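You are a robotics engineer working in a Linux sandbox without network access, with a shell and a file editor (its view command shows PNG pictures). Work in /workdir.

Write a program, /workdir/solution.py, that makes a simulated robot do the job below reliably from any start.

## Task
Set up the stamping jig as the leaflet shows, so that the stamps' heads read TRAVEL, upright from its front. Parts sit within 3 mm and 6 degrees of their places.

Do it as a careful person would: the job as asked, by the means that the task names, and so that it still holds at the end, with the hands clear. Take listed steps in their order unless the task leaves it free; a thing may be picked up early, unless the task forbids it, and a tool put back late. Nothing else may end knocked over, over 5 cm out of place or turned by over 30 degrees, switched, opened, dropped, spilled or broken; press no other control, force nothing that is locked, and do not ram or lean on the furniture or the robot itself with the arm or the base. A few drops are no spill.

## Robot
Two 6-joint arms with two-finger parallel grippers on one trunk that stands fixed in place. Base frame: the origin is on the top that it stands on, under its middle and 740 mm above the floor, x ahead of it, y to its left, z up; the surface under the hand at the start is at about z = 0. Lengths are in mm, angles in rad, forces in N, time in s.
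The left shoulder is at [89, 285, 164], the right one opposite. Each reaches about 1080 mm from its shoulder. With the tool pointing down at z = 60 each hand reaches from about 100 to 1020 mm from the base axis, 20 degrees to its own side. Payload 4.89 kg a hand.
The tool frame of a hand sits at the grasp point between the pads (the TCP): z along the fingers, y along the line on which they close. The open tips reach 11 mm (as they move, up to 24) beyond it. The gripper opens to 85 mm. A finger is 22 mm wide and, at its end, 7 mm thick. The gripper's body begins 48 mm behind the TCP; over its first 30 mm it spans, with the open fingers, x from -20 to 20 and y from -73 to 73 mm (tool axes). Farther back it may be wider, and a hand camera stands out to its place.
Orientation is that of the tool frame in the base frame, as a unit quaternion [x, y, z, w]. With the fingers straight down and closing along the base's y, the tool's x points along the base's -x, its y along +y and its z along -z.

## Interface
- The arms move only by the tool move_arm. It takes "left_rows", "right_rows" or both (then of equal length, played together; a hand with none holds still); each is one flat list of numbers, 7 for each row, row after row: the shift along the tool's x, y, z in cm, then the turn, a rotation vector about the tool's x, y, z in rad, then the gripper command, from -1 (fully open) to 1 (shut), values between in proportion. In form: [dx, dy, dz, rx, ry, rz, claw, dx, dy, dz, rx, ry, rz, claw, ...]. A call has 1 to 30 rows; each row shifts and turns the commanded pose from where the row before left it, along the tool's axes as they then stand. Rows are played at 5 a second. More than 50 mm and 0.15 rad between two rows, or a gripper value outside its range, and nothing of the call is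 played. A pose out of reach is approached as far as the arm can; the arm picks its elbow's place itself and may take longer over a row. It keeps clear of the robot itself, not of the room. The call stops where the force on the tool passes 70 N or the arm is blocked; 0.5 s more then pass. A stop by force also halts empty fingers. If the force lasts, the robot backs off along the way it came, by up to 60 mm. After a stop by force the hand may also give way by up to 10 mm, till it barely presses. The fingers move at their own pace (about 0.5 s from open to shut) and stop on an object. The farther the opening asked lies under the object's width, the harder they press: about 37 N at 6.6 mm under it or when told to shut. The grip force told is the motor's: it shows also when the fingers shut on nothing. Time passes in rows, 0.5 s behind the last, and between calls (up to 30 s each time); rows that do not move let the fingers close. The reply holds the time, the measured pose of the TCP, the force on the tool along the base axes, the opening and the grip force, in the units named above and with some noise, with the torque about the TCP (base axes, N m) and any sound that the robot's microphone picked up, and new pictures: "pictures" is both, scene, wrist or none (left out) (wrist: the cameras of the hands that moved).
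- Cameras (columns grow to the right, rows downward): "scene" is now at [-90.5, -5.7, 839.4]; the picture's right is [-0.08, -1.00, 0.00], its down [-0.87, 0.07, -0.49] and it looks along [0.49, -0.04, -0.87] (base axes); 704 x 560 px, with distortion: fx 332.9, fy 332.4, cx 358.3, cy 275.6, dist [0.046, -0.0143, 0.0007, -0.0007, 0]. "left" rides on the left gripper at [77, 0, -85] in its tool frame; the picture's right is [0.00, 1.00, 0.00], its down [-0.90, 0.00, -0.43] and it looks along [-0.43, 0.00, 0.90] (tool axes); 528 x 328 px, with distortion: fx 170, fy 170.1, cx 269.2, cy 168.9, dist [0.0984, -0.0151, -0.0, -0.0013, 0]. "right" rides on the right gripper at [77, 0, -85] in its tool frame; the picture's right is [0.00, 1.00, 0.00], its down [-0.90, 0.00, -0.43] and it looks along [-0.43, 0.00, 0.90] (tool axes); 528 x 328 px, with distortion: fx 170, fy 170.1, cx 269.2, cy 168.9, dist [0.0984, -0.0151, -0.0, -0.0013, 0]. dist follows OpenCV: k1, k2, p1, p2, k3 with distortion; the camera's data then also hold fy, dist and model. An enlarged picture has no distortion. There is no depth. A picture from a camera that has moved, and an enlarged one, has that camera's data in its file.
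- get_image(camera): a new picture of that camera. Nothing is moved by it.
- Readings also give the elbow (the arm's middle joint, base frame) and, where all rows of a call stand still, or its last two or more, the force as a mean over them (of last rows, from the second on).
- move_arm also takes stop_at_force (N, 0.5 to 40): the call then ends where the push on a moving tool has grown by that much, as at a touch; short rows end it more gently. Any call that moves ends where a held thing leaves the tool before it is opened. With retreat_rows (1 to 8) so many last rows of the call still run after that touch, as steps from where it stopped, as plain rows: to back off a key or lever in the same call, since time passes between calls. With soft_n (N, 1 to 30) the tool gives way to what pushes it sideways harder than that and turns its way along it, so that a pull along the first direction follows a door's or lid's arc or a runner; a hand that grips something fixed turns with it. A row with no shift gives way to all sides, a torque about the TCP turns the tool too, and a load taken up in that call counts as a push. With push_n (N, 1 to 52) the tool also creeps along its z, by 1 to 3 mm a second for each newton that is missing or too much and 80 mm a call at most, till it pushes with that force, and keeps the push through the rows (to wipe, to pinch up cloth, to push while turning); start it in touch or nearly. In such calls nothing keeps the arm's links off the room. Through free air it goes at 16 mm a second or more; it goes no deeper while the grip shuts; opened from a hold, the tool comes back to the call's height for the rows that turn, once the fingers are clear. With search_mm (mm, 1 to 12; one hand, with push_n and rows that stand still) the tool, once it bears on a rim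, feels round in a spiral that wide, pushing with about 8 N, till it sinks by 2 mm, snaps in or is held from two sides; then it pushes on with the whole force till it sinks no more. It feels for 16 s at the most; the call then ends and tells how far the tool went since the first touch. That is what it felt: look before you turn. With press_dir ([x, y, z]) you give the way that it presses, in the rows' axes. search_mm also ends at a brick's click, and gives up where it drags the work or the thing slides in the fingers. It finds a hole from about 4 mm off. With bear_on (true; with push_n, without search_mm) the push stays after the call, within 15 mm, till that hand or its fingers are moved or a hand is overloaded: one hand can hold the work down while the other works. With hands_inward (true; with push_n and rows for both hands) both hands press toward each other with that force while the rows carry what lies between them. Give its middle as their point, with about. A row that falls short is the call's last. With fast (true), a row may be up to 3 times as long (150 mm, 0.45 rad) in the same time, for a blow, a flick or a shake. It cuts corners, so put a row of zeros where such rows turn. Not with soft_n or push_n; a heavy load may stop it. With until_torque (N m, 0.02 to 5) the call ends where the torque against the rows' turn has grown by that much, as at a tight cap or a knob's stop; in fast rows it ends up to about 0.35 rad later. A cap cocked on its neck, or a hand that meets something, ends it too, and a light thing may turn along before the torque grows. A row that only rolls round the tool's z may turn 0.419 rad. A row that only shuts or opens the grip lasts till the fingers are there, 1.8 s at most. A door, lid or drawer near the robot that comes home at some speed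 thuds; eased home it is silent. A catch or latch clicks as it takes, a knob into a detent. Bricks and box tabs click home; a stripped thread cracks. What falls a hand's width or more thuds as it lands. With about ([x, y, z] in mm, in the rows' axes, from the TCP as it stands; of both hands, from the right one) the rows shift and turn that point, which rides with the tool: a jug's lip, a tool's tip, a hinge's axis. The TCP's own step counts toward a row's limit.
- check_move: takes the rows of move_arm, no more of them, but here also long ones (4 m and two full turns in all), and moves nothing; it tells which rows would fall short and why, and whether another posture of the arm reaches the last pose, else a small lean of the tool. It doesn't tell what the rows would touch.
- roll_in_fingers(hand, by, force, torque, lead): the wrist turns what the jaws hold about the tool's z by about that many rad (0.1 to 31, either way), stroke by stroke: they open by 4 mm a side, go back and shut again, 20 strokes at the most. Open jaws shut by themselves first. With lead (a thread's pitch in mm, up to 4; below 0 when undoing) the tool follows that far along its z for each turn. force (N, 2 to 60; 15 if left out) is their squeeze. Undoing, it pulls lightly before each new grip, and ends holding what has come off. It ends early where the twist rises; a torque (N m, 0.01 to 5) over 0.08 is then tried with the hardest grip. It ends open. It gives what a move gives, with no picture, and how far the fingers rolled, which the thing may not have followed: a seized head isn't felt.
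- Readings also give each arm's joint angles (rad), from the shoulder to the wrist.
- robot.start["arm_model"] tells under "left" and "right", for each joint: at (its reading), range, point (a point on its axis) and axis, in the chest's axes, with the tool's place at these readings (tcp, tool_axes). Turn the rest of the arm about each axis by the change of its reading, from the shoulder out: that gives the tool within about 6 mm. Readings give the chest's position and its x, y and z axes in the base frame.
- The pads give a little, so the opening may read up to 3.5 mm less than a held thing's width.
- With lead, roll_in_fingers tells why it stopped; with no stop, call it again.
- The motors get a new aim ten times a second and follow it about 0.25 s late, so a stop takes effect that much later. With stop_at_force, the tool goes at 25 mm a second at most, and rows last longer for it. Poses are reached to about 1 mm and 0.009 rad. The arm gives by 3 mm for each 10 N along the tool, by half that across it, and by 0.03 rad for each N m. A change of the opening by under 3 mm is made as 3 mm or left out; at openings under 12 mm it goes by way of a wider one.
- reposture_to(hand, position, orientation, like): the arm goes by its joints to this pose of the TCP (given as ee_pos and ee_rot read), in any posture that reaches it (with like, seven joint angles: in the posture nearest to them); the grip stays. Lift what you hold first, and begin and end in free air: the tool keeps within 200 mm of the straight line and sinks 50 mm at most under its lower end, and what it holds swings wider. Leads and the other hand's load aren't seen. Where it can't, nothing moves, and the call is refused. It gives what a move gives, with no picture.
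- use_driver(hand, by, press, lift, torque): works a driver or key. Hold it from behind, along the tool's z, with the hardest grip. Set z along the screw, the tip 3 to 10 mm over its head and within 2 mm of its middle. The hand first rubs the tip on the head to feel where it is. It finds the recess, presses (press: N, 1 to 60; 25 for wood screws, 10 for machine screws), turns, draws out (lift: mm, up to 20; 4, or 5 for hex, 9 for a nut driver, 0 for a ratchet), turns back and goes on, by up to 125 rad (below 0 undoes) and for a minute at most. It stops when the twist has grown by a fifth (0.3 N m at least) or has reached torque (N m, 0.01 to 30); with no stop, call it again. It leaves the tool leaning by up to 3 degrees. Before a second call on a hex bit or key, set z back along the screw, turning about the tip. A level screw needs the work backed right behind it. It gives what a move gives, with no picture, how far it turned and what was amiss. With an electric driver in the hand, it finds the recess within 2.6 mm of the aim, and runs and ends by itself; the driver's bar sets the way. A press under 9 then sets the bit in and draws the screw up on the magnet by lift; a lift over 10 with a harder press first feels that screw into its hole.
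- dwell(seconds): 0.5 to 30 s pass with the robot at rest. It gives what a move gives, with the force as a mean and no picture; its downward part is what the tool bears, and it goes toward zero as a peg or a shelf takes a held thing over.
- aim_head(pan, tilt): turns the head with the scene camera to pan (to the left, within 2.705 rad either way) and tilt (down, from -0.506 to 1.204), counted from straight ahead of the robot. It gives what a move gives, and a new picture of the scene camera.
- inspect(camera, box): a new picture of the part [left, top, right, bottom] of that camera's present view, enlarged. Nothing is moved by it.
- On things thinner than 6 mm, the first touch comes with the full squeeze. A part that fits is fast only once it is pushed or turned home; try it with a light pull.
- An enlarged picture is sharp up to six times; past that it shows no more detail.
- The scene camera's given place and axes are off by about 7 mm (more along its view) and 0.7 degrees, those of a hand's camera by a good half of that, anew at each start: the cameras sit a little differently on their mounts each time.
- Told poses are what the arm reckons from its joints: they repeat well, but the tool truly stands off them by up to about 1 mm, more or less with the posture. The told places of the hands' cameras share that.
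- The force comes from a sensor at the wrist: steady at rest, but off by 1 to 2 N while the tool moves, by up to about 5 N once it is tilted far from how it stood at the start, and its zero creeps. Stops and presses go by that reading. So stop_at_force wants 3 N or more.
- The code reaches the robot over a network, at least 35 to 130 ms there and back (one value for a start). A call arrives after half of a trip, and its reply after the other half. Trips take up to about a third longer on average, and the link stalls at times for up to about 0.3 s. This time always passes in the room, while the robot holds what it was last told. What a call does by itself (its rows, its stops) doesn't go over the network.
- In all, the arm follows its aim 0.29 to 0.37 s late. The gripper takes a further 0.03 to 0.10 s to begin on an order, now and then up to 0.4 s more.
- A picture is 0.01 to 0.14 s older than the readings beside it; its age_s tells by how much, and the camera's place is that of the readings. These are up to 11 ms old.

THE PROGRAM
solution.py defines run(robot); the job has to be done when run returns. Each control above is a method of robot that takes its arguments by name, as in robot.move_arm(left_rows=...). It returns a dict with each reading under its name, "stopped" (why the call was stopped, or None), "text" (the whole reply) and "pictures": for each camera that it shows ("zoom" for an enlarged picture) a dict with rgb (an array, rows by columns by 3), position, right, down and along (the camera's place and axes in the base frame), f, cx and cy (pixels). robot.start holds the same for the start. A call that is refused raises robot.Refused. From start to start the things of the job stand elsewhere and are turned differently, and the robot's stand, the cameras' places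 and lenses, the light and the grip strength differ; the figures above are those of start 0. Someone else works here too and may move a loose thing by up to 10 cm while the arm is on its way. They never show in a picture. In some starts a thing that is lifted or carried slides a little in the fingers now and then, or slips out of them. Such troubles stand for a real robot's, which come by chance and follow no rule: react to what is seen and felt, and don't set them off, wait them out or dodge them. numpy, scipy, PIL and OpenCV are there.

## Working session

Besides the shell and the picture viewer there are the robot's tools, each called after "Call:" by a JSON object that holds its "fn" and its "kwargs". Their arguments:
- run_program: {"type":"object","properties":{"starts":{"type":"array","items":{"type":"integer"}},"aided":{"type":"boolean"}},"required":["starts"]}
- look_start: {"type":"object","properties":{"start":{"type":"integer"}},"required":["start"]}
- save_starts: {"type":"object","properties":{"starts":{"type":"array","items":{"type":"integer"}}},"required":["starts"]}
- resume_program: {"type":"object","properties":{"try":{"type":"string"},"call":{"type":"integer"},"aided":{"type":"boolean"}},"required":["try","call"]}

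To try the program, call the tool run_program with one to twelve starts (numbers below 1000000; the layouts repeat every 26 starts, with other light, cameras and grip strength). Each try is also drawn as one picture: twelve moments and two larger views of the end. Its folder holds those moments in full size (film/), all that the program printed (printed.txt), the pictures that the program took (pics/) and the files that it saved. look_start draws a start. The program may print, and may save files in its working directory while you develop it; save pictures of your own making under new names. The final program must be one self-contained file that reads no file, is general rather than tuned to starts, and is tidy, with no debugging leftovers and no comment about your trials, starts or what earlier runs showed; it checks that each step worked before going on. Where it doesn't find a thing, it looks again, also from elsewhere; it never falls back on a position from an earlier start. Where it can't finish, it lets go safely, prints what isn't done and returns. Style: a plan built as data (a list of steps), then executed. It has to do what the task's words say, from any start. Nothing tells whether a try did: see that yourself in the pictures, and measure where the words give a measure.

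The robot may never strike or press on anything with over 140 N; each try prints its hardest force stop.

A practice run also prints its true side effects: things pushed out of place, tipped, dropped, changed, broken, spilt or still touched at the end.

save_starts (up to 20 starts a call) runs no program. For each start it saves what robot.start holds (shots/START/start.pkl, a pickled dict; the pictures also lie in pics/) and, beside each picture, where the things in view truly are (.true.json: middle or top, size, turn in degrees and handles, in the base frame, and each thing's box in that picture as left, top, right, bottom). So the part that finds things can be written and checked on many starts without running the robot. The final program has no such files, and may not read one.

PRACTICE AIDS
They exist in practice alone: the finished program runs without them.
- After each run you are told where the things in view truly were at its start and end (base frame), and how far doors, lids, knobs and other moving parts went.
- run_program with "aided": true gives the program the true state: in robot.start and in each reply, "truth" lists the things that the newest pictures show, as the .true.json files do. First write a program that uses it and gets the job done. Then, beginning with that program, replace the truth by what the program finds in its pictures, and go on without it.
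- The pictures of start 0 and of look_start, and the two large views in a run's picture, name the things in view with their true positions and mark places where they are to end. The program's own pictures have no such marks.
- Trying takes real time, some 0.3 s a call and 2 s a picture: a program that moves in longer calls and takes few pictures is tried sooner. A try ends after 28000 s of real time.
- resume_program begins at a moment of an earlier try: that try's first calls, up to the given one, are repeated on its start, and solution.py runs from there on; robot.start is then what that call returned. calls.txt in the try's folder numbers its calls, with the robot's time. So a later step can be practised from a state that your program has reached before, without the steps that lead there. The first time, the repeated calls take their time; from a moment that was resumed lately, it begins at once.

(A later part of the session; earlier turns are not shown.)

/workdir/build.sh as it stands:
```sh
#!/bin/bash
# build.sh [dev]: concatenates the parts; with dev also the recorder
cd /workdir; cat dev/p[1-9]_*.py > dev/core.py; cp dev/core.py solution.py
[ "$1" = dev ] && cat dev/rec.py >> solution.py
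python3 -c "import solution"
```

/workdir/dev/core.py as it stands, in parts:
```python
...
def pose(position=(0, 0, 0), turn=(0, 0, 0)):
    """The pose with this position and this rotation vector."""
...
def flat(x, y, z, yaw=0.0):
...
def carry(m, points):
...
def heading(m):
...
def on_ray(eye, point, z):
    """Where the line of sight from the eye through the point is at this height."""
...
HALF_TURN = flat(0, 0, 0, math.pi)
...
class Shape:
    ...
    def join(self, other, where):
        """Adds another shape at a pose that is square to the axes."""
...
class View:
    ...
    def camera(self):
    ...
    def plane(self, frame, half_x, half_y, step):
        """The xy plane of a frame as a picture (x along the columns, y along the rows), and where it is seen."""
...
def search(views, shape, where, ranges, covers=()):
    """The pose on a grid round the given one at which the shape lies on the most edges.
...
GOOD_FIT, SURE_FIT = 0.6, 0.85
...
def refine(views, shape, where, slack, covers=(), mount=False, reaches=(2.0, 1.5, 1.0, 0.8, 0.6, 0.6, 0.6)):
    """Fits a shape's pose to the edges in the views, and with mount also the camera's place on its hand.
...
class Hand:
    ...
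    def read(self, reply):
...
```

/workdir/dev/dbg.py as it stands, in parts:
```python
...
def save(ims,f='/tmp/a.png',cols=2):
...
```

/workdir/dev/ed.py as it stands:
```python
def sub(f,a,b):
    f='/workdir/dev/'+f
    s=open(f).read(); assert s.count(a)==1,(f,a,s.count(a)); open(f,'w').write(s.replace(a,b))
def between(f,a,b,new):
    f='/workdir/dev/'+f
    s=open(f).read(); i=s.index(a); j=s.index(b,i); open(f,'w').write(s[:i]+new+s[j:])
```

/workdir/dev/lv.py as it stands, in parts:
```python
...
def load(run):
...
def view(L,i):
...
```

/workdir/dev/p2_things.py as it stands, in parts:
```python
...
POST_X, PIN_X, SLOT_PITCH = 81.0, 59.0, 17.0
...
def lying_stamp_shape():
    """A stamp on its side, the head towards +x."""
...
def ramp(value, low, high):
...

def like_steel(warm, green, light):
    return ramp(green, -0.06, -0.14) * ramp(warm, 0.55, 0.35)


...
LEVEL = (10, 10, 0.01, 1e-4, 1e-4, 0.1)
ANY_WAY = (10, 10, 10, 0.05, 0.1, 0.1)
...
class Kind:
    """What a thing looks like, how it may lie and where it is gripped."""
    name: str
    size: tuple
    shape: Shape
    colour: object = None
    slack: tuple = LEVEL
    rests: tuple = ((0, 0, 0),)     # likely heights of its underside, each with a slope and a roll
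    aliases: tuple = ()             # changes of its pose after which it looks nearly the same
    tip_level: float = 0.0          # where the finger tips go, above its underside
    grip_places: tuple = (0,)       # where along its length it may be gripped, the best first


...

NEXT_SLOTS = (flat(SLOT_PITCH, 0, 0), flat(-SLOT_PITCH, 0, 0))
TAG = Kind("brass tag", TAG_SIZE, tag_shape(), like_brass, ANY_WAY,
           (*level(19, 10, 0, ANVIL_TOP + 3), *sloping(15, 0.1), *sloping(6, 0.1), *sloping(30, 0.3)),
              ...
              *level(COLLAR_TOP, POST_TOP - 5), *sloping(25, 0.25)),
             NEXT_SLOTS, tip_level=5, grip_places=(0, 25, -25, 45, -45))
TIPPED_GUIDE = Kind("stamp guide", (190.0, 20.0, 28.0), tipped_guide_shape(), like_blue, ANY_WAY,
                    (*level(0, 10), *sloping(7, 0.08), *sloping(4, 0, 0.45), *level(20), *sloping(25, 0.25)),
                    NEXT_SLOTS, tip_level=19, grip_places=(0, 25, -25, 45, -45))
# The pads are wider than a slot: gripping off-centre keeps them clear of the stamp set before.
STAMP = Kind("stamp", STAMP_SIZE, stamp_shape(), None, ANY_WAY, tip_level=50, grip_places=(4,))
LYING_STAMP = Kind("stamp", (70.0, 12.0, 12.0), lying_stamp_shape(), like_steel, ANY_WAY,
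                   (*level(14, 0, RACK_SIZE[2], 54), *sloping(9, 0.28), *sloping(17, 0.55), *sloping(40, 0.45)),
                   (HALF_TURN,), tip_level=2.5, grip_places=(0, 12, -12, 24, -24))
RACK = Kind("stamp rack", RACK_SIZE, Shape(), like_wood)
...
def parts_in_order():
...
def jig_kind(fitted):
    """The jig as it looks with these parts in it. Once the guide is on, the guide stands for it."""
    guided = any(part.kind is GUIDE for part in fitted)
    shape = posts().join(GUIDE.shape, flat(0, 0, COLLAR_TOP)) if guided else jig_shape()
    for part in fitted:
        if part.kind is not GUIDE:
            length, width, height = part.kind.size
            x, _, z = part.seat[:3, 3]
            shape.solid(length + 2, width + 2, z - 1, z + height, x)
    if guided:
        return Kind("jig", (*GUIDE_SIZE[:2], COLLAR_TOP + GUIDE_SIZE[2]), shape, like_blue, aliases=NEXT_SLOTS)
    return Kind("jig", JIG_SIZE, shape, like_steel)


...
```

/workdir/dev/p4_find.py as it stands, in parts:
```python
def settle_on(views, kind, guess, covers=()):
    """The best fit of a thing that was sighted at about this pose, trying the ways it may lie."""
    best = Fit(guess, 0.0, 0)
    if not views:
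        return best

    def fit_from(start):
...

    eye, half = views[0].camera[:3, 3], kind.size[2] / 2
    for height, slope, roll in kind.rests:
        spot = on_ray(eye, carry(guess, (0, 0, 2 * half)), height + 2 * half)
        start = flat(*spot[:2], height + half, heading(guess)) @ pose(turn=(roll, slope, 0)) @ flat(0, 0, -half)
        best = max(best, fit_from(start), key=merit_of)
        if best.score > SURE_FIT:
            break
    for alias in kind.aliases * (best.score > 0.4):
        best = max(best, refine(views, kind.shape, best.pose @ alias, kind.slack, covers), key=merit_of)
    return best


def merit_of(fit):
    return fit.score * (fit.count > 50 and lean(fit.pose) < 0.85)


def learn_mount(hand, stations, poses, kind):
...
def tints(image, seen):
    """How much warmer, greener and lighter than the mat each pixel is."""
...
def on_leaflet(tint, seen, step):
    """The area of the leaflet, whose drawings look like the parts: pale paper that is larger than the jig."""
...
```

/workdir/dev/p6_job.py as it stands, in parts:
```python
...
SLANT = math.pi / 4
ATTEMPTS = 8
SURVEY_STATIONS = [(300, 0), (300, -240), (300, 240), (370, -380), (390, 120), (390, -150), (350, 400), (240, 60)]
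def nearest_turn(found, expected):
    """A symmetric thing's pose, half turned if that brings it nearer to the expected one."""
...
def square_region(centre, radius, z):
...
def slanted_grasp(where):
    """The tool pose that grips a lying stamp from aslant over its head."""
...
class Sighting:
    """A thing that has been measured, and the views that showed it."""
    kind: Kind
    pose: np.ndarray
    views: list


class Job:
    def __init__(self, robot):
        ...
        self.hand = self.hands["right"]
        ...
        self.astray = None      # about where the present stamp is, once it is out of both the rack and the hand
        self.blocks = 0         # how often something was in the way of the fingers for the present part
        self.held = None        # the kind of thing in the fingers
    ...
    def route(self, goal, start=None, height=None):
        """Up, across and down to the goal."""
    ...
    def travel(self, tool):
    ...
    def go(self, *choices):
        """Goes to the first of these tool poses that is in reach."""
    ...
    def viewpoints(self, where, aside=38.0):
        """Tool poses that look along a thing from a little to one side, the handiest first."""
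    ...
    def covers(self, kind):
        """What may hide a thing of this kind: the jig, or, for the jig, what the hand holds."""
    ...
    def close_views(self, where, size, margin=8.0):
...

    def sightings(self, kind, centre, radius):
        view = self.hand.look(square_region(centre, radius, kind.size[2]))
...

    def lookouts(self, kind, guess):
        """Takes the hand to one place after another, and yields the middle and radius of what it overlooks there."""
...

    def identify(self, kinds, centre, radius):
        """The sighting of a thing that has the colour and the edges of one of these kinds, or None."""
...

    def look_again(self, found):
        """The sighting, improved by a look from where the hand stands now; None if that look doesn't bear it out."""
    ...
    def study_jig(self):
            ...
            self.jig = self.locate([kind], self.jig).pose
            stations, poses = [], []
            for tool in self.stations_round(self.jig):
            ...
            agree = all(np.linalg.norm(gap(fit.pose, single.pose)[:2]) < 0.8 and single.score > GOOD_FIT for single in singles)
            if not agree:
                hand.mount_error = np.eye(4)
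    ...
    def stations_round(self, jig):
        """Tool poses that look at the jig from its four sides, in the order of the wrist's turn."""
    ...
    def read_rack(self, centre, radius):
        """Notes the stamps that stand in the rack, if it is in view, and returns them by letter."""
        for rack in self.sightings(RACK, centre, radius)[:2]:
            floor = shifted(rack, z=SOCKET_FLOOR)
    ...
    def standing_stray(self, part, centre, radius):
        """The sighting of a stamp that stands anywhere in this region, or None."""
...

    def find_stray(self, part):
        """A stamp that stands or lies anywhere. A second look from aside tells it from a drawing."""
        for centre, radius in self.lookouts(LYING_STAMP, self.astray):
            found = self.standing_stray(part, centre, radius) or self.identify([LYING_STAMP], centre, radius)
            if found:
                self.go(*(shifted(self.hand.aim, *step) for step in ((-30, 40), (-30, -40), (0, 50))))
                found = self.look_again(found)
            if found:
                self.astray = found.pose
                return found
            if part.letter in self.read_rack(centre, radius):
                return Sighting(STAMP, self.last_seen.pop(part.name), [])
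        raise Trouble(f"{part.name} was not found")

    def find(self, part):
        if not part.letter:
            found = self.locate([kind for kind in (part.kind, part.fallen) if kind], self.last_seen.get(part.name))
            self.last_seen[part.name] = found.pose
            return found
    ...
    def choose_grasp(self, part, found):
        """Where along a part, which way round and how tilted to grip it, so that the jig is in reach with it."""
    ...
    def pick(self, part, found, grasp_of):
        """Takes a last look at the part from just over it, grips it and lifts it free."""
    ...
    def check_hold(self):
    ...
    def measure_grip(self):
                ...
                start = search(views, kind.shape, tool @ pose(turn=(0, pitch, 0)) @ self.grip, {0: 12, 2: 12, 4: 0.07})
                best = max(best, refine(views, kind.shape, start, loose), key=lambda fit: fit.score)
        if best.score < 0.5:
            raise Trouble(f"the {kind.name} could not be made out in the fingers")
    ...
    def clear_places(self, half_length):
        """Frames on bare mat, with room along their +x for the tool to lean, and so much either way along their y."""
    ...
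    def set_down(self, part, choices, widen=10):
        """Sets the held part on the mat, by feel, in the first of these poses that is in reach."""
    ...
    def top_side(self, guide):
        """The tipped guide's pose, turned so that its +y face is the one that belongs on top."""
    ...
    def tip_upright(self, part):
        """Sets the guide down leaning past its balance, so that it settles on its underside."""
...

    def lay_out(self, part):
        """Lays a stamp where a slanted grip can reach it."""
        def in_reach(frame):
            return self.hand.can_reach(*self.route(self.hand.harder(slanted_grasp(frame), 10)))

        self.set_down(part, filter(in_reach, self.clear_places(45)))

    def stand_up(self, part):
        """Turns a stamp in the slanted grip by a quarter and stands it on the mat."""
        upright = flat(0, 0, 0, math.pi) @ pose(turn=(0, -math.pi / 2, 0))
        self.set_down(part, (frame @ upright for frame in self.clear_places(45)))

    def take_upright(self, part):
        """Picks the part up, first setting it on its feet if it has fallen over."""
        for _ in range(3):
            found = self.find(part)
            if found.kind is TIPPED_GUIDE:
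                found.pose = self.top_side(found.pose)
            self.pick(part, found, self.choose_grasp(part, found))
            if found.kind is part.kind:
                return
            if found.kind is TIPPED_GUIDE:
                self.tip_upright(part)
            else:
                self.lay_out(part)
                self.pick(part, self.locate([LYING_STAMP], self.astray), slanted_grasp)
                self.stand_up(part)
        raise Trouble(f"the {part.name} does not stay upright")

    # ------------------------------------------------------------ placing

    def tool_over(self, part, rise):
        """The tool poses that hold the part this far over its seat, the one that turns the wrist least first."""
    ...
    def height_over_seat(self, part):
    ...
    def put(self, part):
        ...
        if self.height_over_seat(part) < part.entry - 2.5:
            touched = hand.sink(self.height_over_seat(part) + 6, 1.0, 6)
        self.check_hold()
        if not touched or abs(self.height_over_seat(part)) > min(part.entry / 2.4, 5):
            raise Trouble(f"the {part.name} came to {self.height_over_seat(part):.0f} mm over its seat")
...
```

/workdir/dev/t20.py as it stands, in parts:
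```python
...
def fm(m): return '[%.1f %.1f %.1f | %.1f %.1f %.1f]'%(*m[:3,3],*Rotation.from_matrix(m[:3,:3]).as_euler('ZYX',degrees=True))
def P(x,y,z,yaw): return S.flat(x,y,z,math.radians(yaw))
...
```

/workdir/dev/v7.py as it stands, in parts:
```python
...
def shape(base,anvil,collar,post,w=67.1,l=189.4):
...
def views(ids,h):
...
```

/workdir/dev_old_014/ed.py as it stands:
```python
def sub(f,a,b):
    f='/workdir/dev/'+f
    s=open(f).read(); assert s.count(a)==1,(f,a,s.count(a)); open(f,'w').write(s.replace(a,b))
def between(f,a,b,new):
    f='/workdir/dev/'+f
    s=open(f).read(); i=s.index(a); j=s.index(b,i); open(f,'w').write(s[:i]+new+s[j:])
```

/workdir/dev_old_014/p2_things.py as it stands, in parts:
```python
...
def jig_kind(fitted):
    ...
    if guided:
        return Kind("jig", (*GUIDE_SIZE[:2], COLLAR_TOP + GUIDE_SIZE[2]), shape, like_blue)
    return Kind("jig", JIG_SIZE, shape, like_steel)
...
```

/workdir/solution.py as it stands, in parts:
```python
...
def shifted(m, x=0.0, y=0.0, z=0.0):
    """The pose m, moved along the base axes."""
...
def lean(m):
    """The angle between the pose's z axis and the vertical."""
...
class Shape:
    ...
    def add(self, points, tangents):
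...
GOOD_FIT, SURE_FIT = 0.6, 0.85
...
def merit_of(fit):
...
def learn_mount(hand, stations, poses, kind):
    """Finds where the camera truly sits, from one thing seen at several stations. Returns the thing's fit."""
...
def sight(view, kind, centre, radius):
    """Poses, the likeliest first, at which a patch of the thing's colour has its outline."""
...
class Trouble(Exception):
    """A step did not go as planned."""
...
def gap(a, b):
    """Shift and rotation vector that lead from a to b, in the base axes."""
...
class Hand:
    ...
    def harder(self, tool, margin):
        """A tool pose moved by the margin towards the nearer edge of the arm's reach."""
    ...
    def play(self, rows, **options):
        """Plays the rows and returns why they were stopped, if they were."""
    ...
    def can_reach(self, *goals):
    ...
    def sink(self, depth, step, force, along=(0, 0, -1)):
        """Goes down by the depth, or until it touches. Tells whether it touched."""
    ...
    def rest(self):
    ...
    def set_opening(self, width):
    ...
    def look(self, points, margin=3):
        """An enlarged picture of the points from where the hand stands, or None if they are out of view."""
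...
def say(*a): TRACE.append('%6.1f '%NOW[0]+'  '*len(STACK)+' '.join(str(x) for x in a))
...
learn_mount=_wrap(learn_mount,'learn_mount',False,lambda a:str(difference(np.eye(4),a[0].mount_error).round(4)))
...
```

```bash
cd /workdir/dev && python3 - <<'EOF'
from ed import *
f='p4_find.py'
between(f,'    eye, half = views[0].camera','def merit_of','''    eye, half = views[0].camera[:3, 3], kind.size[2] / 2
    for height, slope, roll in kind.rests:
        spot = on_ray(eye, carry(guess, (0, 0, 2 * half)), height + 2 * half)
        start = flat(*spot[:2], height + half, heading(guess)) @ pose(turn=(roll, slope, 0)) @ flat(0, 0, -half)
        best = max(best, *(fit_from(start @ flat(0, 0, 0, turn)) for turn in kind.turns), key=merit_of)
        if best.score > SURE_FIT:
            break
    # A long thing looks nearly the same when it is shifted along its length.
    if 0.4 < best.score < 0.96 and kind.size[0] > 100:
        starts = [search(views, kind.shape, best.pose @ flat(k * SLOT_PITCH / 2, 0, 0), {0: SLOT_PITCH / 4}, covers)
                  for k in (-3, -2, -1, 1, 2, 3)]
        best = max(best, *(refine(views, kind.shape, start, kind.slack, covers) for start in starts), key=merit_of)
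    return best


''')
f='p2_things.py'
sub(f,"    aliases: tuple = ()             # changes of its pose after which it looks nearly the same\n","    turns: tuple = (0,)             # the ways round that it may lie on an outline\n")
sub(f,"NEXT_SLOTS = (flat(SLOT_PITCH, 0, 0), flat(-SLOT_PITCH, 0, 0))\n","")
sub(f,"             NEXT_SLOTS, tip_level=5,","             tip_level=5,")
sub(f,"                    NEXT_SLOTS, tip_level=19,","                    tip_level=19,")
sub(f,"(HALF_TURN,), tip_level=2.5","(0, math.pi), tip_level=2.5")
sub(f,", like_blue, aliases=NEXT_SLOTS)",", like_blue)")
EOF
cd .. && ./build.sh dev && cat > dev/t23.py <<'EOF'
from t20 import *
from dataclasses import replace
J=S.jig_kind([]); JL=replace(J,slack=S.ANY_WAY)
L=load('026_start21')
for ids,g in [((9,10),P(276.8,68.8,0,165)),((15,16),P(277.5,71.3,0,162)),((21,22),P(296.4,66.7,0,165)),((27,28),P(278.8,69.9,0,162)),((33,34),P(275.8,69.8,0,165))]:
    t=time.time();f=S.settle_on([view(L,i) for i in ids],JL,g);print(ids,fm(f.pose),'%.2f'%f.score,f.count,'%.1fs'%(time.time()-t))
L=load('026_start24')
f=S.settle_on([view(L,79),view(L,80)],S.jig_kind(S.parts_in_order()),P(239.2,126.9,0,63));print(fm(f.pose),f.score)
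f=S.refine([view(L,79),view(L,80)],S.jig_kind(S.parts_in_order()).shape,P(251.4,144.2,0,60.5),S.LEVEL);print(fm(f.pose),f.score)
L=load('026_start13')
for ids,g in [((102,),P(245.5,195.3,14,108)),((110,),P(127.2,155.2,14,87)),((117,),P(127.4,155,14,90)),((117,119),P(127.4,155,14,90)),((120,),P(130,155,14,90)),((60,),P(245.5,195.3,14,108)),((101,),P(212.3,38.1,14,36)),((84,),P(230,310.5,14,90))]:
    t=time.time();f=S.settle_on([view(L,i) for i in ids],S.LYING_STAMP,g);print(ids,fm(f.pose),'%.2f'%f.score,f.count,'%.1fs'%(time.time()-t))
v=view(L,60); step=1.5
image,seen=v.plane(S.flat(250,166,26),190,190,step); tint=S.tints(image,seen)
g=lambda a:np.dstack([np.clip(a*255,0,255)]*3).astype('u1')
save([np.clip(image*2,0,255).astype('u1'),g(tint[0]/2+.5),g(tint[1]+.5),g(tint[2]/2+.5),g(S.like_steel(*tint)*seen),g(S.on_leaflet(tint,seen,step)*1.)],cols=6)
EOF
python3 dev/t23.py
```

```text
(9, 10) [299.6 65.9 6.7 | 163.9 0.8 -0.8] 0.92 355 0.3s
(15, 16) [298.6 63.3 7.0 | 163.2 0.3 0.0] 1.00 356 0.2s
(21, 22) [300.4 64.3 6.3 | 163.3 0.8 0.3] 0.89 343 0.2s
(27, 28) [298.9 63.4 7.0 | 163.2 0.3 -0.0] 0.99 357 0.2s
(33, 34) [299.6 65.5 6.5 | 163.9 0.8 -0.8] 0.95 354 0.3s
[251.4 144.3 0.0 | 60.5 0.0 -0.0] 0.9444444444444444
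[251.4 144.3 0.0 | 60.5 0.0 -0.0] 0.9444444444444444
(102,) [248.2 206.0 -3.9 | 112.1 -24.7 -8.7] 0.86 139 0.1s
(110,) [130.3 162.0 -2.7 | -89.5 3.4 0.0] 0.94 146 0.1s
(117,) [130.4 164.1 -5.5 | -88.4 8.8 -0.6] 0.88 146 0.1s
(117, 119) [130.1 161.0 0.8 | -90.3 -0.8 1.6] 0.82 292 1.2s
(120,) [130.5 167.8 -8.0 | -89.3 7.9 0.0] 0.86 138 0.1s
(60,) [246.2 195.9 13.3 | 109.9 -19.5 -0.5] 0.77 134 0.5s
(101,) [223.0 33.4 101.9 | -143.0 -4.0 -4.6] 0.72 149 0.6s
(84,) [230.2 308.9 40.5 | 91.3 -18.6 -1.7] 0.70 126 0.6s
```

View /tmp/a.png

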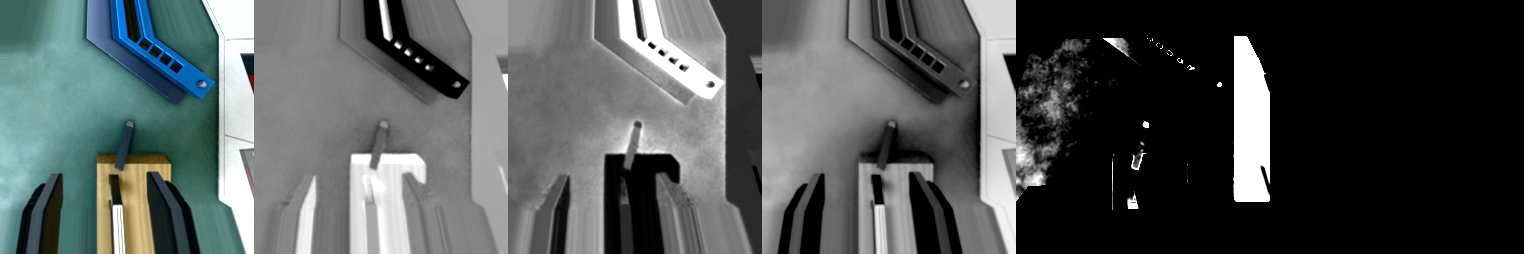

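```bash
cd /workdir && cat > dev/t24.py <<'EOF'
from t20 import *
import glob,re,os
rows=[]
for d in sorted(glob.glob('/workdir/runs/02[56]_*')+glob.glob('/workdir/runs/014_*')):
    run=d.split('/')[-1]; tr=open(d+'/trace.txt').read()
    m=re.findall(r'locate  -> jig\S*\[(\S+) (\S+) \S+ \| (\S+)',tr)
    if not m: continue
    J=P(float(m[0][0]),float(m[0][1]),0,float(m[0][2])); L=load(run)
    ids=[int(i) for i in re.findall(r'sight \(v(\d+), jig',tr.split('> install')[0])]
    B=[];M=[]
    for i in ids:
        v=view(L,i); image,seen=v.plane(J@S.flat(0,0,16),190,190,1.5); t=S.tints(image,seen)
        x,y=np.meshgrid(np.arange(-190,190.1,1.5),np.arange(-190,190.1,1.5)); x=x[:image.shape[0],:image.shape[1]];y=y[:image.shape[0],:image.shape[1]]
        base=seen&(abs(x)<68)&(abs(y)>17)&(abs(y)<27)
        r,g,b=np.moveaxis(np.log(image+8),2,0)
        mat=seen&((abs(y)>55)|(abs(x)>125))&(g-r>0.05)&(g-b>-0.12)&(t[0]>-0.4)
        B.append(np.c_[t[0][base],t[1][base],(t[0]+t[1])[base]]);M.append(np.c_[t[0][mat],t[1][mat],(t[0]+t[1])[mat]])
    B=np.vstack(B);M=np.vstack(M); f=lambda a:' '.join('%5.2f'%q for q in np.percentile(a,[3,50,97]))
    print('%-12s base w %s g %s gb %s | mat g %s gb %s'%(run,f(B[:,0]),f(B[:,1]),f(B[:,2]),f(M[:,1]),f(M[:,2])))
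EOF
python3 dev/t24.py
```

```text
025_start10  base w -0.24 -0.11  0.01 g -0.22 -0.10 -0.04 gb -0.29 -0.23 -0.11 | mat g -0.09 -0.01  0.22 gb -0.06 -0.01  0.26
025_start11  base w -0.15 -0.08  0.14 g -0.29 -0.18 -0.14 gb -0.32 -0.26 -0.14 | mat g -0.07 -0.00  0.15 gb -0.06 -0.00  0.26
025_start2   base w -0.20 -0.12 -0.00 g -0.18 -0.11 -0.05 gb -0.27 -0.22 -0.17 | mat g -0.08 -0.01  0.17 gb -0.03 -0.00  0.12
025_start6   base w -0.12 -0.07  0.11 g -0.22 -0.14 -0.11 gb -0.26 -0.21 -0.09 | mat g -0.05 -0.01  0.12 gb -0.04 -0.01  0.18
025_start7   base w -0.12 -0.02  0.23 g -0.28 -0.15 -0.10 gb -0.22 -0.17 -0.03 | mat g -0.06 -0.00  0.08 gb -0.04 -0.00  0.18
025_start8   base w -0.13 -0.07  0.17 g -0.22 -0.15 -0.10 gb -0.27 -0.21 -0.02 | mat g -0.07 -0.00  0.14 gb -0.07 -0.00  0.25
026_start12  base w -0.13 -0.07  0.16 g -0.33 -0.18 -0.10 gb -0.30 -0.24 -0.10 | mat g -0.05 -0.00  0.16 gb -0.07 -0.00  0.33
026_start13  base w -0.23 -0.13  0.02 g -0.21 -0.12 -0.05 gb -0.30 -0.25 -0.18 | mat g -0.24 -0.01  0.16 gb -0.03 -0.00  0.08
026_start14  base w -0.11 -0.03  0.31 g -0.29 -0.14 -0.08 gb -0.24 -0.19  0.07 | mat g -0.03 -0.00  0.07 gb -0.03 -0.01  0.28
026_start15  base w -0.14  0.01  0.35 g -0.33 -0.20 -0.10 gb -0.26 -0.19  0.03 | mat g -0.04 -0.01  0.06 gb -0.06 -0.01  0.24
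026_start16  base w -0.27 -0.08  0.15 g -0.25 -0.13 -0.05 gb -0.34 -0.22 -0.09 | mat g -0.06 -0.01  0.17 gb -0.05  0.00  0.27
026_start17  base w -0.16 -0.07  0.18 g -0.26 -0.15 -0.11 gb -0.28 -0.22 -0.06 | mat g -0.06 -0.00  0.15 gb -0.05 -0.00  0.29
026_start18  base w -0.15 -0.08  0.08 g -0.20 -0.15  0.12 gb -0.28 -0.22  0.07 | mat g -0.06 -0.01  0.14 gb -0.05 -0.01  0.23
026_start19  base w -0.10 -0.04  0.06 g -0.16 -0.12 -0.09 gb -0.20 -0.16 -0.08 | mat g -0.05 -0.00  0.06 gb -0.03  0.00  0.10
026_start20  base w -0.14 -0.09  0.21 g -0.27 -0.14 -0.10 gb -0.26 -0.23 -0.03 | mat g -0.05 -0.01  0.14 gb -0.05 -0.01  0.33
026_start21  base w -0.24 -0.13 -0.02 g -0.23 -0.12 -0.05 gb -0.31 -0.26 -0.16 | mat g -0.08 -0.01  0.23 gb -0.06 -0.01  0.37
026_start23  base w -0.15 -0.08  0.31 g -0.32 -0.15 -0.11 gb -0.28 -0.23  0.02 | mat g -0.05 -0.00  0.11 gb -0.05  0.01  0.33
026_start24  base w -0.21 -0.10  0.29 g -0.24 -0.11 -0.04 gb -0.27 -0.21  0.05 | mat g -0.10 -0.01  0.16 gb -0.05  0.00  0.30
```

```bash
cd /workdir/dev && python3 - <<'EOF'
from ed import *
f='p2_things.py'
sub(f,'''def like_steel(warm, green, light):
    return ramp(green, -0.06, -0.14) * ramp(warm, 0.55, 0.35)
''','''def like_blued_steel(warm, green, light):
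    return ramp(warm + green, -0.07, -0.14) * ramp(warm, -0.8, -0.5) * ramp(warm, 0.25, 0.12)


def like_steel(warm, green, light):
    return np.maximum(like_blued_steel(warm, green, light), ramp(green, -0.08, -0.16) * ramp(warm, 0.55, 0.35))
''')
sub(f,"lying_stamp_shape(), like_steel,","lying_stamp_shape(), like_blued_steel,")
f='p6_job.py'
sub(f,'ATTEMPTS = 8','ATTEMPTS = 12')
sub(f,'''    pose: np.ndarray
    views: list
''','''    pose: np.ndarray
    views: list
    score: float = 1.0
''')
sub(f,'''        self.blocks = 0 ''','''        self.laid_out = None    # where a fallen stamp was laid for a slanted grip
        self.blocks = 0 ''')
between(f,'    def sightings(self','    def lookouts(','''    def sightings(self, kind, centre, radius, guess=None):
        """Poses at which the thing may be: the guess, and then what has its colour and outline."""
        if guess is not None:
            yield guess
        view = self.hand.look(square_region(centre, radius, kind.size[2]))
        if view:
            yield from sight(view, kind, np.array(centre, float), radius + 60)

''')
between(f,'    def identify(self','    def look_again(','''    def identify(self, kinds, centre, radius, guess=None):
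        """The sighting of a thing that has the colour and the edges of one of these kinds, or None."""
        best, found = GOOD_FIT, None
        for rough in self.sightings(kinds[0], centre, radius, guess):
            views = self.close_views(rough, kinds[0].size, 14)
            for kind in kinds:
                loose = kind if self.hand.calibrated else replace(kind, slack=ANY_WAY)
                fit = settle_on(views, loose, rough, self.covers(kind))
                if merit_of(fit) > best and (kind.slack is ANY_WAY or lean(fit.pose) < 0.3):
                    best, found = fit.score, Sighting(kind, fit.pose, views, fit.score)
                if best > SURE_FIT:
                    return found
        return found

    def locate(self, kinds, guess=None):
        """Finds a thing and measures it from close above. The hand goes low only over what has been identified."""
        for centre, radius in self.lookouts(kinds[0], guess):
            aimed_at = guess if radius < 200 else None
            for _ in range(4):
                found = self.identify(kinds, centre, radius, aimed_at)
                if found is None:
                    break
                if aimed_at is not None:
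                    change = gap(aimed_at, nearest_turn(found.pose, aimed_at))
                    if np.linalg.norm(change[:2]) < 25 and abs(change[5]) < 0.3:
                        return found
                aimed_at, centre, radius = found.pose, found.pose[:2, 3], 130
                self.go(*self.viewpoints(aimed_at))
        raise Trouble(f"the {kinds[0].name} was not found")

''')
between(f,'            stations, poses = [], []','            if not agree:','''            seen = []
            for tool in self.stations_round(self.jig):
                self.travel(tool)
                seen.append(self.identify([kind], self.jig[:2, 3], 130, self.jig))
            seen = [found for found in seen if found and found.score > 0.75]
            if len(seen) < 3:
                continue
            stations = [found.views for found in seen]
            fit = learn_mount(hand, stations, [nearest_turn(found.pose, self.jig) for found in seen], kind)
            singles = [refine(views, kind.shape, fit.pose, LEVEL) for views in stations]
            agree = all(np.linalg.norm(gap(fit.pose, single.pose)[:2]) < 0.8 and single.score > found.score - 0.2
                        for single, found in zip(singles, seen))
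''')
sub(f,'for rack in self.sightings(RACK, centre, radius)[:2]:','for rack in itertools.islice(self.sightings(RACK, centre, radius), 2):')
between(f,'    def find_stray(self','    def find(self','''    def find_stray(self, part):
        """A stamp that stands or lies anywhere. A second look from aside tells it from a drawing."""
        for centre, radius in self.lookouts(LYING_STAMP, self.astray):
            found = self.standing_stray(part, centre, radius) or self.identify([LYING_STAMP], centre, radius)
            if part.letter in self.read_rack(centre, radius):
                return Sighting(STAMP, self.last_seen.pop(part.name), [])
            if found:
                self.go(*(shifted(self.hand.aim, *step) for step in ((-30, 40), (-30, -40), (0, 50))))
                if found.kind is LYING_STAMP:
                    views = found.views + self.close_views(found.pose, LYING_STAMP.size, 14)
                    found.pose = settle_on(views, LYING_STAMP, found.pose, self.covers(STAMP)).pose
                found = self.look_again(found)
            if found:
                self.astray = found.pose
                return found
        raise Trouble(f"{part.name} was not found")

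''')
sub(f,'''                best = max(best, refine(views, kind.shape, start, loose), key=lambda fit: fit.score)
''','''                other = refine(views, kind.shape, start, loose)
                best = other if other.score > best.score + 0.04 else best
''')
between(f,'    def lay_out(self','    def stand_up(','''    def lay_out(self, part):
        """Lays a stamp where a slanted grip can reach it."""
        def in_reach(frame):
            return self.hand.can_reach(*self.route(self.hand.harder(slanted_grasp(frame), 20)))

        self.set_down(part, filter(in_reach, self.clear_places(45)))
        self.laid_out = self.astray

    def is_laid_out(self, where):
        return self.laid_out is not None and (np.abs(gap(self.laid_out, where)) < (15, 15, 8, 0.2, 0.2, 0.2)).all()

''')
between(f,'    def take_upright(self','    # ------------------------------------------------------------ placing','''    def take_upright(self, part):
        """Picks the part up, first setting it on its feet if it has fallen over."""
        for _ in range(5):
            found = self.find(part)
            if found.kind is part.kind:
                return self.pick(part, found, self.choose_grasp(part, found))
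            if found.kind is TIPPED_GUIDE:
                found.pose = self.top_side(found.pose)
                self.pick(part, found, self.choose_grasp(part, found))
                self.tip_upright(part)
            elif self.is_laid_out(found.pose):
                self.laid_out = None
                self.pick(part, found, slanted_grasp)
                self.stand_up(part)
            else:
                self.pick(part, found, self.choose_grasp(part, found))
                self.lay_out(part)
        raise Trouble(f"the {part.name} does not stay upright")

''')
sub(f,"if not touched or abs(self.height_over_seat(part)) > min(part.entry / 2.4, 5):","if not touched or not -5.5 < self.height_over_seat(part) < min(part.entry / 2.4, 5):")
sub(f,"touched = hand.sink(self.height_over_seat(part) + 6, 1.0, 6)","touched = hand.sink(self.height_over_seat(part) + 8, 1.0, 6)")
EOF
cat > exp5.py <<'EOF'

# practice only: lets each chosen part fall once, somewhere along its way to the jig
import random as _random
_go=Job.travel; _dropped=set(); _cur=[None]; _bos=Job.bring_over_seat
def _bos2(job,part):
    _cur[0]=part
    try: return _bos(job,part)
    finally: _cur[0]=None
Job.bring_over_seat=_bos2
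def _travel2(job,tool):
    part,h=_cur[0],job.hand
    if part is None or part.name in _dropped or not _WHICH(part): return _go(job,tool)
    _dropped.add(part.name)
    rnd=_random.Random(int(h.lens['f']*1000)+sum(map(ord,part.name))+_SEED)
    rows=h.rows(job.route(tool),25,0.135); k=rnd.randint(3,len(rows)); say('EXP drop at',k,'of',len(rows))
    rows=rows[:k]+[r[:6]+[1-2*(h.opening+8)/85] for r in (rows[k:]+[[0]*7]*3)[:3]]
    h.play(rows); h.rest(); h.set_opening(0)
    say('EXP truth',[(t['name'],t['centre'],t['yaw'],t.get('tilt')) for t in h.robot.get_image(camera='right').get('truth',[]) if ('stamp' in t['name'] and t['name'][7:9]==part.letter.lower()+' ') or (not part.letter and part.name in t['name'])])
    job.check_hold()
Job.travel=_travel2
_inst=Job.install
def _inst2(job,part):
    try: _inst(job,part)
    except Trouble as t:
        if not part.letter: raise
        print('GAVE UP',part.name,t); job.astray=None
Job.install=_inst2
EOF
cd .. && ./build.sh dev && cat dev/exp5.py >> solution.py && cat >> solution.py <<'EOF'
_WHICH=lambda p: bool(p.letter); _SEED=0
EOF
```

```text
(no output)
```

Call:
{"fn": "run_program", "kwargs": {"starts": [13,20,24], "aided": true}}

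```text
start 13: the program ran to its end; ended at 467 s after 420 calls; force stops 0; side effects: none; picture: runs/027_start13/film.png
truly, at the start (base frame, mm): stamping jig middle [275.0, 52.0, 31.0], turned 36.0 degrees; long brass tag middle [222.0, -170.0, 20.0], turned -90.0 degrees; stamp guide middle [296.0, -170.0, 20.0], turned -90.0 degrees; letter e stamp middle [230.0, 357.0, 39.0], turned -90.0 degrees; letter a stamp middle [230.0, 281.0, 39.0], turned 0.0 degrees; letter l stamp middle [290.0, 357.0, 39.0], turned -90.0 degrees; letter r stamp middle [290.0, 319.0, 39.0], turned -180.0 degrees; letter v stamp middle [290.0, 281.0, 39.0], turned -90.0 degrees; letter t stamp middle [290.0, 243.0, 39.0], turned -90.0 degrees; stamping jig leaflet middle [501.0, 82.0, 133.0], turned -90.0 degrees; copper wire spool middle [575.0, 675.0, 24.0], turned 90.0 degrees; brass wire spool middle [560.0, 760.0, 24.0], turned 90.0 degrees; jig parts board middle [260.0, -170.0, 10.0], turned -90.0 degrees; letter f stamp middle [230.0, 243.0, 39.0], turned -90.0 degrees
truly, at the end (base frame, mm): stamping jig middle [275.0, 52.0, 31.0], turned 36.0 degrees; long brass tag middle [275.0, 53.0, 26.0], turned -144.0 degrees; stamp guide middle [279.0, -7.0, 16.0], turned -146.0 degrees; letter e stamp middle [230.0, 357.0, 39.0], turned -90.0 degrees; letter a stamp middle [230.0, 281.0, 39.0], turned 0.0 degrees; letter l stamp middle [290.0, 357.0, 39.0], turned -90.0 degrees; letter r stamp middle [290.0, 319.0, 39.0], turned -180.0 degrees; letter v stamp middle [290.0, 281.0, 39.0], turned -90.0 degrees; letter t stamp middle [290.0, 243.0, 39.0], turned -90.0 degrees; stamping jig leaflet middle [501.0, 82.0, 133.0], turned -90.0 degrees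; letter f stamp middle [230.0, 243.0, 39.0], turned -90.0 degrees; jig parts board middle [260.0, -170.0, 10.0], turned -90.0 degrees; stamp rack middle [260.0, 300.0, 14.0], turned -90.0 degrees; letter k stamp middle [230.0, 319.0, 39.0], turned -90.0 degrees
Trying again: the right hand did not get there (stopped in row 10 (right hand): the held thing left the tool).
Trying again: the right hand did not get there (stopped in row 10 (right hand): the held thing left the tool).
Trying again: the stamp guide is no longer where it was seen.
Trying again: the stamp guide is no longer where it was seen.
Trying again: the stamp guide is no longer where it was seen.
Trying again: the stamp guide is no longer where it was seen.
Trying again: the stamp guide is no longer where it was seen.
Trying again: the stamp guide is no longer where it was seen.
Trying again: the stamp guide is no longer where it was seen.
Trying again: the stamp guide is no longer where it was seen.
Trying again: the stamp guide is no longer where it was seen.
Trying again: the stamp guide is no longer where it was seen.
Stopped: the stamp guide is no longer where it was seen.
Not done: put the stamp guide in place; put the stamp T in place; put the stamp R in place; put the stamp A in place; put the stamp V in place; put the stamp E in place; put the stamp L in place; check that the heads read TRAVEL; take the hands clear.

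start 20: the program ran to its end; ended at 2100 s after 1822 calls; force stops 0; side effects: none; picture: runs/027_start20/film.png
truly, at the start (base frame, mm): stamping jig middle [291.0, 60.0, 31.0], turned 142.0 degrees; long brass tag middle [284.0, -199.0, 20.0], turned -84.0 degrees; stamp guide middle [358.0, -192.0, 20.0], turned -84.0 degrees; letter e stamp middle [280.0, 307.0, 39.0], turned -90.0 degrees; letter a stamp middle [280.0, 231.0, 39.0], turned 0.0 degrees; letter l stamp middle [340.0, 307.0, 39.0], turned -90.0 degrees; letter r stamp middle [340.0, 269.0, 39.0], turned -180.0 degrees; letter v stamp middle [340.0, 231.0, 39.0], turned -90.0 degrees; letter t stamp middle [340.0, 193.0, 39.0], turned -90.0 degrees; copper wire spool middle [625.0, 625.0, 24.0], turned 90.0 degrees; stamping jig leaflet middle [541.0, 85.0, 133.0], turned -83.0 degrees; brass wire spool middle [610.0, 710.0, 24.0], turned 90.0 degrees; jig parts board middle [322.0, -196.0, 10.0], turned -84.0 degrees; letter k stamp middle [280.0, 269.0, 39.0], turned -90.0 degrees; stamp rack middle [310.0, 250.0, 14.0], turned -90.0 degrees
truly, at the end (base frame, mm): stamping jig middle [291.0, 60.0, 31.0], turned 142.0 degrees; long brass tag middle [291.0, 60.0, 26.0], turned -38.0 degrees; stamp guide middle [290.0, 60.0, 44.0], turned -38.0 degrees; letter e stamp middle [270.0, 75.0, 62.0], turned 142.0 degrees; letter a stamp middle [297.0, 55.0, 62.0], turned 142.0 degrees; letter l stamp middle [257.0, 86.0, 62.0], turned 142.0 degrees; letter r stamp middle [263.0, 153.0, 6.0], turned -97.0 degrees; letter v stamp middle [284.0, 65.0, 62.0], turned 142.0 degrees; letter t stamp middle [125.0, 219.0, 35.0], turned 0.0 degrees; jig parts board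 middle [322.0, -196.0, 10.0], turned -84.0 degrees; stamping block middle [600.0, -470.0, 15.0], turned -82.0 degrees
 T the right hand did not get there (stopped in row 1 (right hand): the held thing left the tool)
Trying again: the stamp slipped out of the fingers.
Trying again: the right hand did not get there (stopped in row 25 (right hand): the force on the tool changed by as much as was asked).
Trying again: the right hand did not get there (stopped in row 4 (right hand): the held thing left the tool).
Trying again: the stamp R is no longer where it was seen.
Trying again: the right hand did not get there (stopped in row 3 (right hand): the held thing left the tool).
Trying again: the right hand did not get there (stopped in row 6 (right hand): the held thing left the tool).
Trying again: the right hand did not get there (stopped in row 15 (right hand): the held thing left the tool).
Trying again: the right hand did not get there (stopped in row 25 (right hand): the force on the tool changed by as much as was asked).
Trying again: the right hand did not get there (stopped in row 25 (right hand): the force on the tool changed by as much as was asked).
Trying again: the fingers did not get down round the stamp R.
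Trying again: the right hand did not get there (stopped in row 25 (right hand): the force on the tool changed by as much as was asked).
Trying again: the right hand did not get there (stopped in row 25 (right hand): the force on the tool changed by as much as was asked).
GAVE UP stamp R the right hand did not get there (stopped in row 25 (right hand): the force on the tool changed by as much as was asked)
Trying again: the stamp slipped out of the fingers.
Trying again: the right hand did not get there (out of reach).
Trying again: the right hand did not get there (stopped in row 3 (right hand): the force on the tool changed by as much as was asked).
Trying again: the right hand did not get there (stopped in row 2 (right hand): the force on the tool changed by as much as was asked).
Trying again: the right hand did not get there (out of reach).
Trying again: the right hand did not get there (stopped in row 9 (right hand): the held thing left the tool).
Trying again: the stamp slipped out of the fingers.
Trying again: the stamp slipped out of the fingers.
Trying again: the stamp slipped out of the fingers.
Trying again: the right hand did not get there (stopped in row 10 (right hand): the held thing left the tool).
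Trying again: the right hand did not get there (stopped in row 15 (right hand): the held thing left the tool).
The jig is set up and reads TRAVEL.

start 24: the program ran to its end; ended at 1398 s after 1192 calls; force stops 0; side effects: none; picture: runs/027_start24/film.png
truly, at the start (base frame, mm): stamping jig middle [251.0, 145.0, 31.0], turned 61.0 degrees; long brass tag middle [237.0, -119.0, 20.0], turned -93.0 degrees; stamp guide middle [327.0, -78.0, 20.0], turned -86.0 degrees; letter e stamp middle [230.0, 407.0, 39.0], turned -90.0 degrees; letter a stamp middle [230.0, 331.0, 39.0], turned 0.0 degrees; letter l stamp middle [290.0, 407.0, 39.0], turned -90.0 degrees; letter r stamp middle [290.0, 369.0, 39.0], turned -180.0 degrees; letter v stamp middle [290.0, 331.0, 39.0], turned -90.0 degrees; letter t stamp middle [290.0, 293.0, 39.0], turned -90.0 degrees; stamping jig leaflet middle [507.0, 158.0, 133.0], turned -85.0 degrees; duster middle [218.0, 649.0, 23.0], its own corners [[254.0, 673.0, 1.0], [197.0, 732.0, 1.0], [240.0, 738.0, 28.0], [169.0, 569.0, 1.0]], 18% lying open; jig parts board middle [275.0, -121.0, 10.0], turned -93.0 degrees; letter f stamp middle [230.0, 293.0, 39.0], turned -90.0 degrees
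truly, at the end (base frame, mm): stamping jig middle [251.0, 145.0, 31.0], turned 61.0 degrees; long brass tag middle [251.0, 145.0, 26.0], turned -119.0 degrees; stamp guide middle [251.0, 146.0, 44.0], turned -119.0 degrees; letter e stamp middle [264.0, 168.0, 62.0], turned 60.0 degrees; letter a stamp middle [247.0, 138.0, 62.0], turned 61.0 degrees; letter l stamp middle [272.0, 183.0, 62.0], turned 61.0 degrees; letter r stamp middle [239.0, 123.0, 62.0], turned 60.0 degrees; letter v stamp middle [255.0, 152.0, 62.0], turned 61.0 degrees; letter t stamp middle [230.0, 108.0, 62.0], turned 61.0 degrees; jig parts board middle [275.0, -121.0, 10.0], turned -93.0 degrees; stamping block middle [550.0, -370.0, 15.0], turned -82.0 degrees; rawhide mallet middle [457.0, -552.0, 19.0], turned -78.0 degrees
Trying again: the stamp slipped out of the fingers.
Trying again: the stamp T is no longer where it was seen.
Trying again: the right hand did not get there (stopped in row 21 (right hand): the force on the tool changed by as much as was asked).
Trying again: the stamp slipped out of the fingers.
Trying again: the stamp slipped out of the fingers.
Trying again: the stamp slipped out of the fingers.
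Trying again: the stamp slipped out of the fingers.
Trying again: the stamp slipped out of the fingers.
Trying again: the stamp L is no longer where it was seen.
The jig is set up and reads TRAVEL.
```

```bash
cd /workdir; cat > dev/tr.sh <<'EOF'
#!/bin/bash
# tr.sh RUN FROM TO : compact trace
grep -v "set_opening\|> locate\|choose_grasp\|> find\|  find\|standing_st\|> look_again\|as much as\|line_up\|> back_off\|measure_jig\|> let_go\|> set_down\|sight (\|read_stamps\|is_seated\|! put\|! set_down\|! lay_out\|! stand_up\|s=0.[0-5]. n=[0-9]* $" /workdir/runs/$1*/trace.txt | awk -v a=$2 -v b=$3 '$1>=a && $1<=b' | sed 's/stopped in row//; s/the commanded pose is now the measured one//; s/(right hand)//; s/  */ /g; s/the right hand did not get there//' | cut -c1-${4:-150}
EOF
chmod +x dev/tr.sh; sed -n '/> install (stamp guide/,$p' runs/027_start13/trace.txt | grep -v "set_opening\|> locate\|choose_grasp\|> find\|  find\|line_up" | cut -c1-170 | head -48
```

```text
  96.5 > install (stamp guide)
 100.7       sight (v26, stamp guide, 290) -> ([294.5 -172.5 10.0 | 90.0 0.0 0.0], [293.0 -78.0 10.0 | 90.0 0.0 0.0]) 
 100.7       settle_on ((v27, v28), stamp guide) -> Fit[295.4 -169.8 10.4 | 90.1 -0.1 -0.3] s=0.98 n=384 
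 106.0       settle_on ((v29, v30), stamp guide) -> Fit[295.9 -170.1 10.5 | 90.2 0.2 -0.6] s=0.94 n=368 
 106.0     locate  -> stamp guide28.0[295.9 -170.1 10.5 | 90.2 0.2 -0.6](v29, v30) 
 106.0   > pick (stamp guide, stamp guide28.0[295.9 -170.1 10.5 | 90.2 0.2 -0.6](v29, v30), )
 114.9     > look_again (stamp guide28.0[295.9 -170.1 10.5 | 90.2 0.2 -0.6](v29, v30))
 114.9       refine ((v29, v30, v31, v32)) -> Fit[296.0 -169.7 10.2 | 90.2 -0.0 -0.2] s=0.86 n=693 
 114.9       refine ((v31, v32)) -> Fit[296.1 -169.5 10.2 | 90.2 -0.0 -0.2] s=0.94 n=326 
 114.9     look_again  -> stamp guide28.0[296.0 -169.7 10.2 | 90.2 -0.0 -0.2](v29, v30, v31, v32) 
 119.2     sink (26.60, 4.00, 6) -> False [295.6 -169.5 38.2 | 90.0 -0.1 -0.0] F=[-0.7 -0.4  0.4]
 121.7   > put (stamp guide)
 124.5     STOPPED stopped in row 10 (right hand): the held thing left the tool; the commanded pose is now the measured one [274.4, -40.6, 136.5] [-1.0, 0.0, 0.0] 0.0
 124.5     SOUND heard: thud
 124.5   ! put the right hand did not get there (stopped in row 10 (right hand): the held thing left the tool)
 124.5   > back_off (stamp guide)
 130.4       settle_on ((v33, v34), stamp guide) -> Fit[256.8 -45.3 31.7 | 69.8 -5.3 -0.3] s=0.09 n=330 
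 130.4       settle_on ((v33, v34), stamp guide) -> Fit[265.1 -32.7 14.8 | 67.1 -1.9 1.4] s=0.11 n=349 
 130.4       sight (v35, stamp guide, 190) -> ([330.7 -93.7 10.0 | 54.0 0.0 0.0]) 
 130.4       settle_on ((v36, v37), stamp guide) -> Fit[334.1 -98.8 9.3 | 51.8 4.7 4.7] s=0.96 n=390 
 135.7       settle_on ((v38, v39), stamp guide) -> Fit[333.6 -98.8 9.7 | 51.7 4.7 4.6] s=0.98 n=375 
 135.7     locate  -> stamp guide28.0[333.6 -98.8 9.7 | 51.7 4.7 4.6](v38, v39) 
 135.7   > pick (stamp guide, stamp guide28.0[333.6 -98.8 9.7 | 51.7 4.7 4.6](v38, v39), )
 144.7     > look_again (stamp guide28.0[333.6 -98.8 9.7 | 51.7 4.7 4.6](v38, v39))
 144.7       refine ((v38, v39, v40, v41)) -> Fit[333.6 -98.7 9.8 | 51.7 4.8 5.0] s=0.96 n=701 
 144.7       refine ((v40, v41)) -> Fit[333.7 -98.8 9.8 | 51.7 4.8 5.0] s=0.97 n=326 
 144.7     look_again  -> stamp guide28.0[333.6 -98.7 9.8 | 51.7 4.8 5.0](v38, v39, v40, v41) 
 149.0     sink (26.16, 4.00, 6) -> False [337.0 -98.5 38.5 | 51.6 4.8 5.2] F=[-0.9 -0.3  0.1]
 151.5   > put (stamp guide)
 154.6     STOPPED stopped in row 10 (right hand): the held thing left the tool; the commanded pose is now the measured one [277.3, 27.8, 138.3] [-0.3, -0.3, 0.0] 0.0
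 154.6     SOUND heard: thud
 154.6   ! put the right hand did not get there (stopped in row 10 (right hand): the held thing left the tool)
 154.6   > back_off (stamp guide)
 160.6       settle_on ((v42, v43), stamp guide) -> Fit[286.1 36.7 -2.6 | 35.9 1.2 -0.2] s=0.31 n=236 
 160.6       settle_on ((v42, v43), stamp guide) -> Fit[286.8 37.6 14.1 | 36.4 -0.2 -3.2] s=0.96 n=197 
 160.6     locate  -> stamp guide20.0[286.8 37.6 14.1 | 36.4 -0.2 -3.2](v42, v43) 
 160.6   > top_side ([286.8 37.6 14.1 | 36.4 -0.2 -3.2])
 167.2     bevel_width ((v44, v45), 1) -> 0.80 
 174.4     bevel_width ((v46, v47), -1) -> 0.50 
 174.4   top_side  -> [286.8 37.6 14.1 | 36.4 -0.2 -3.2] 
 174.4   > pick (stamp guide, stamp guide20.0[286.8 37.6 14.1 | 36.4 -0.2 -3.2](v42, v43), )
 185.0     > look_again (stamp guide20.0[286.8 37.6 14.1 | 36.4 -0.2 -3.2](v42, v43))
 185.0       refine ((v42, v43, v48, v49)) -> Fit[286.8 37.6 13.7 | 36.4 -0.2 -3.1] s=0.56 n=346 
 185.0       refine ((v48, v49)) -> Fit[286.9 37.6 13.7 | 36.3 -0.2 -3.1] s=0.08 n=154 
 185.0   ! pick the stamp guide is no longer where it was seen
 185.0   > back_off (stamp guide)
 192.0       settle_on ((v50, v51), stamp guide) -> Fit[285.5 41.6 14.1 | 36.4 -0.9 -0.1] s=0.33 n=318 
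 192.0       settle_on ((v50, v51), stamp guide) -> Fit[288.8 38.4 9.6 | 36.6 -1.6 -3.5] s=0.87 n=194 
```

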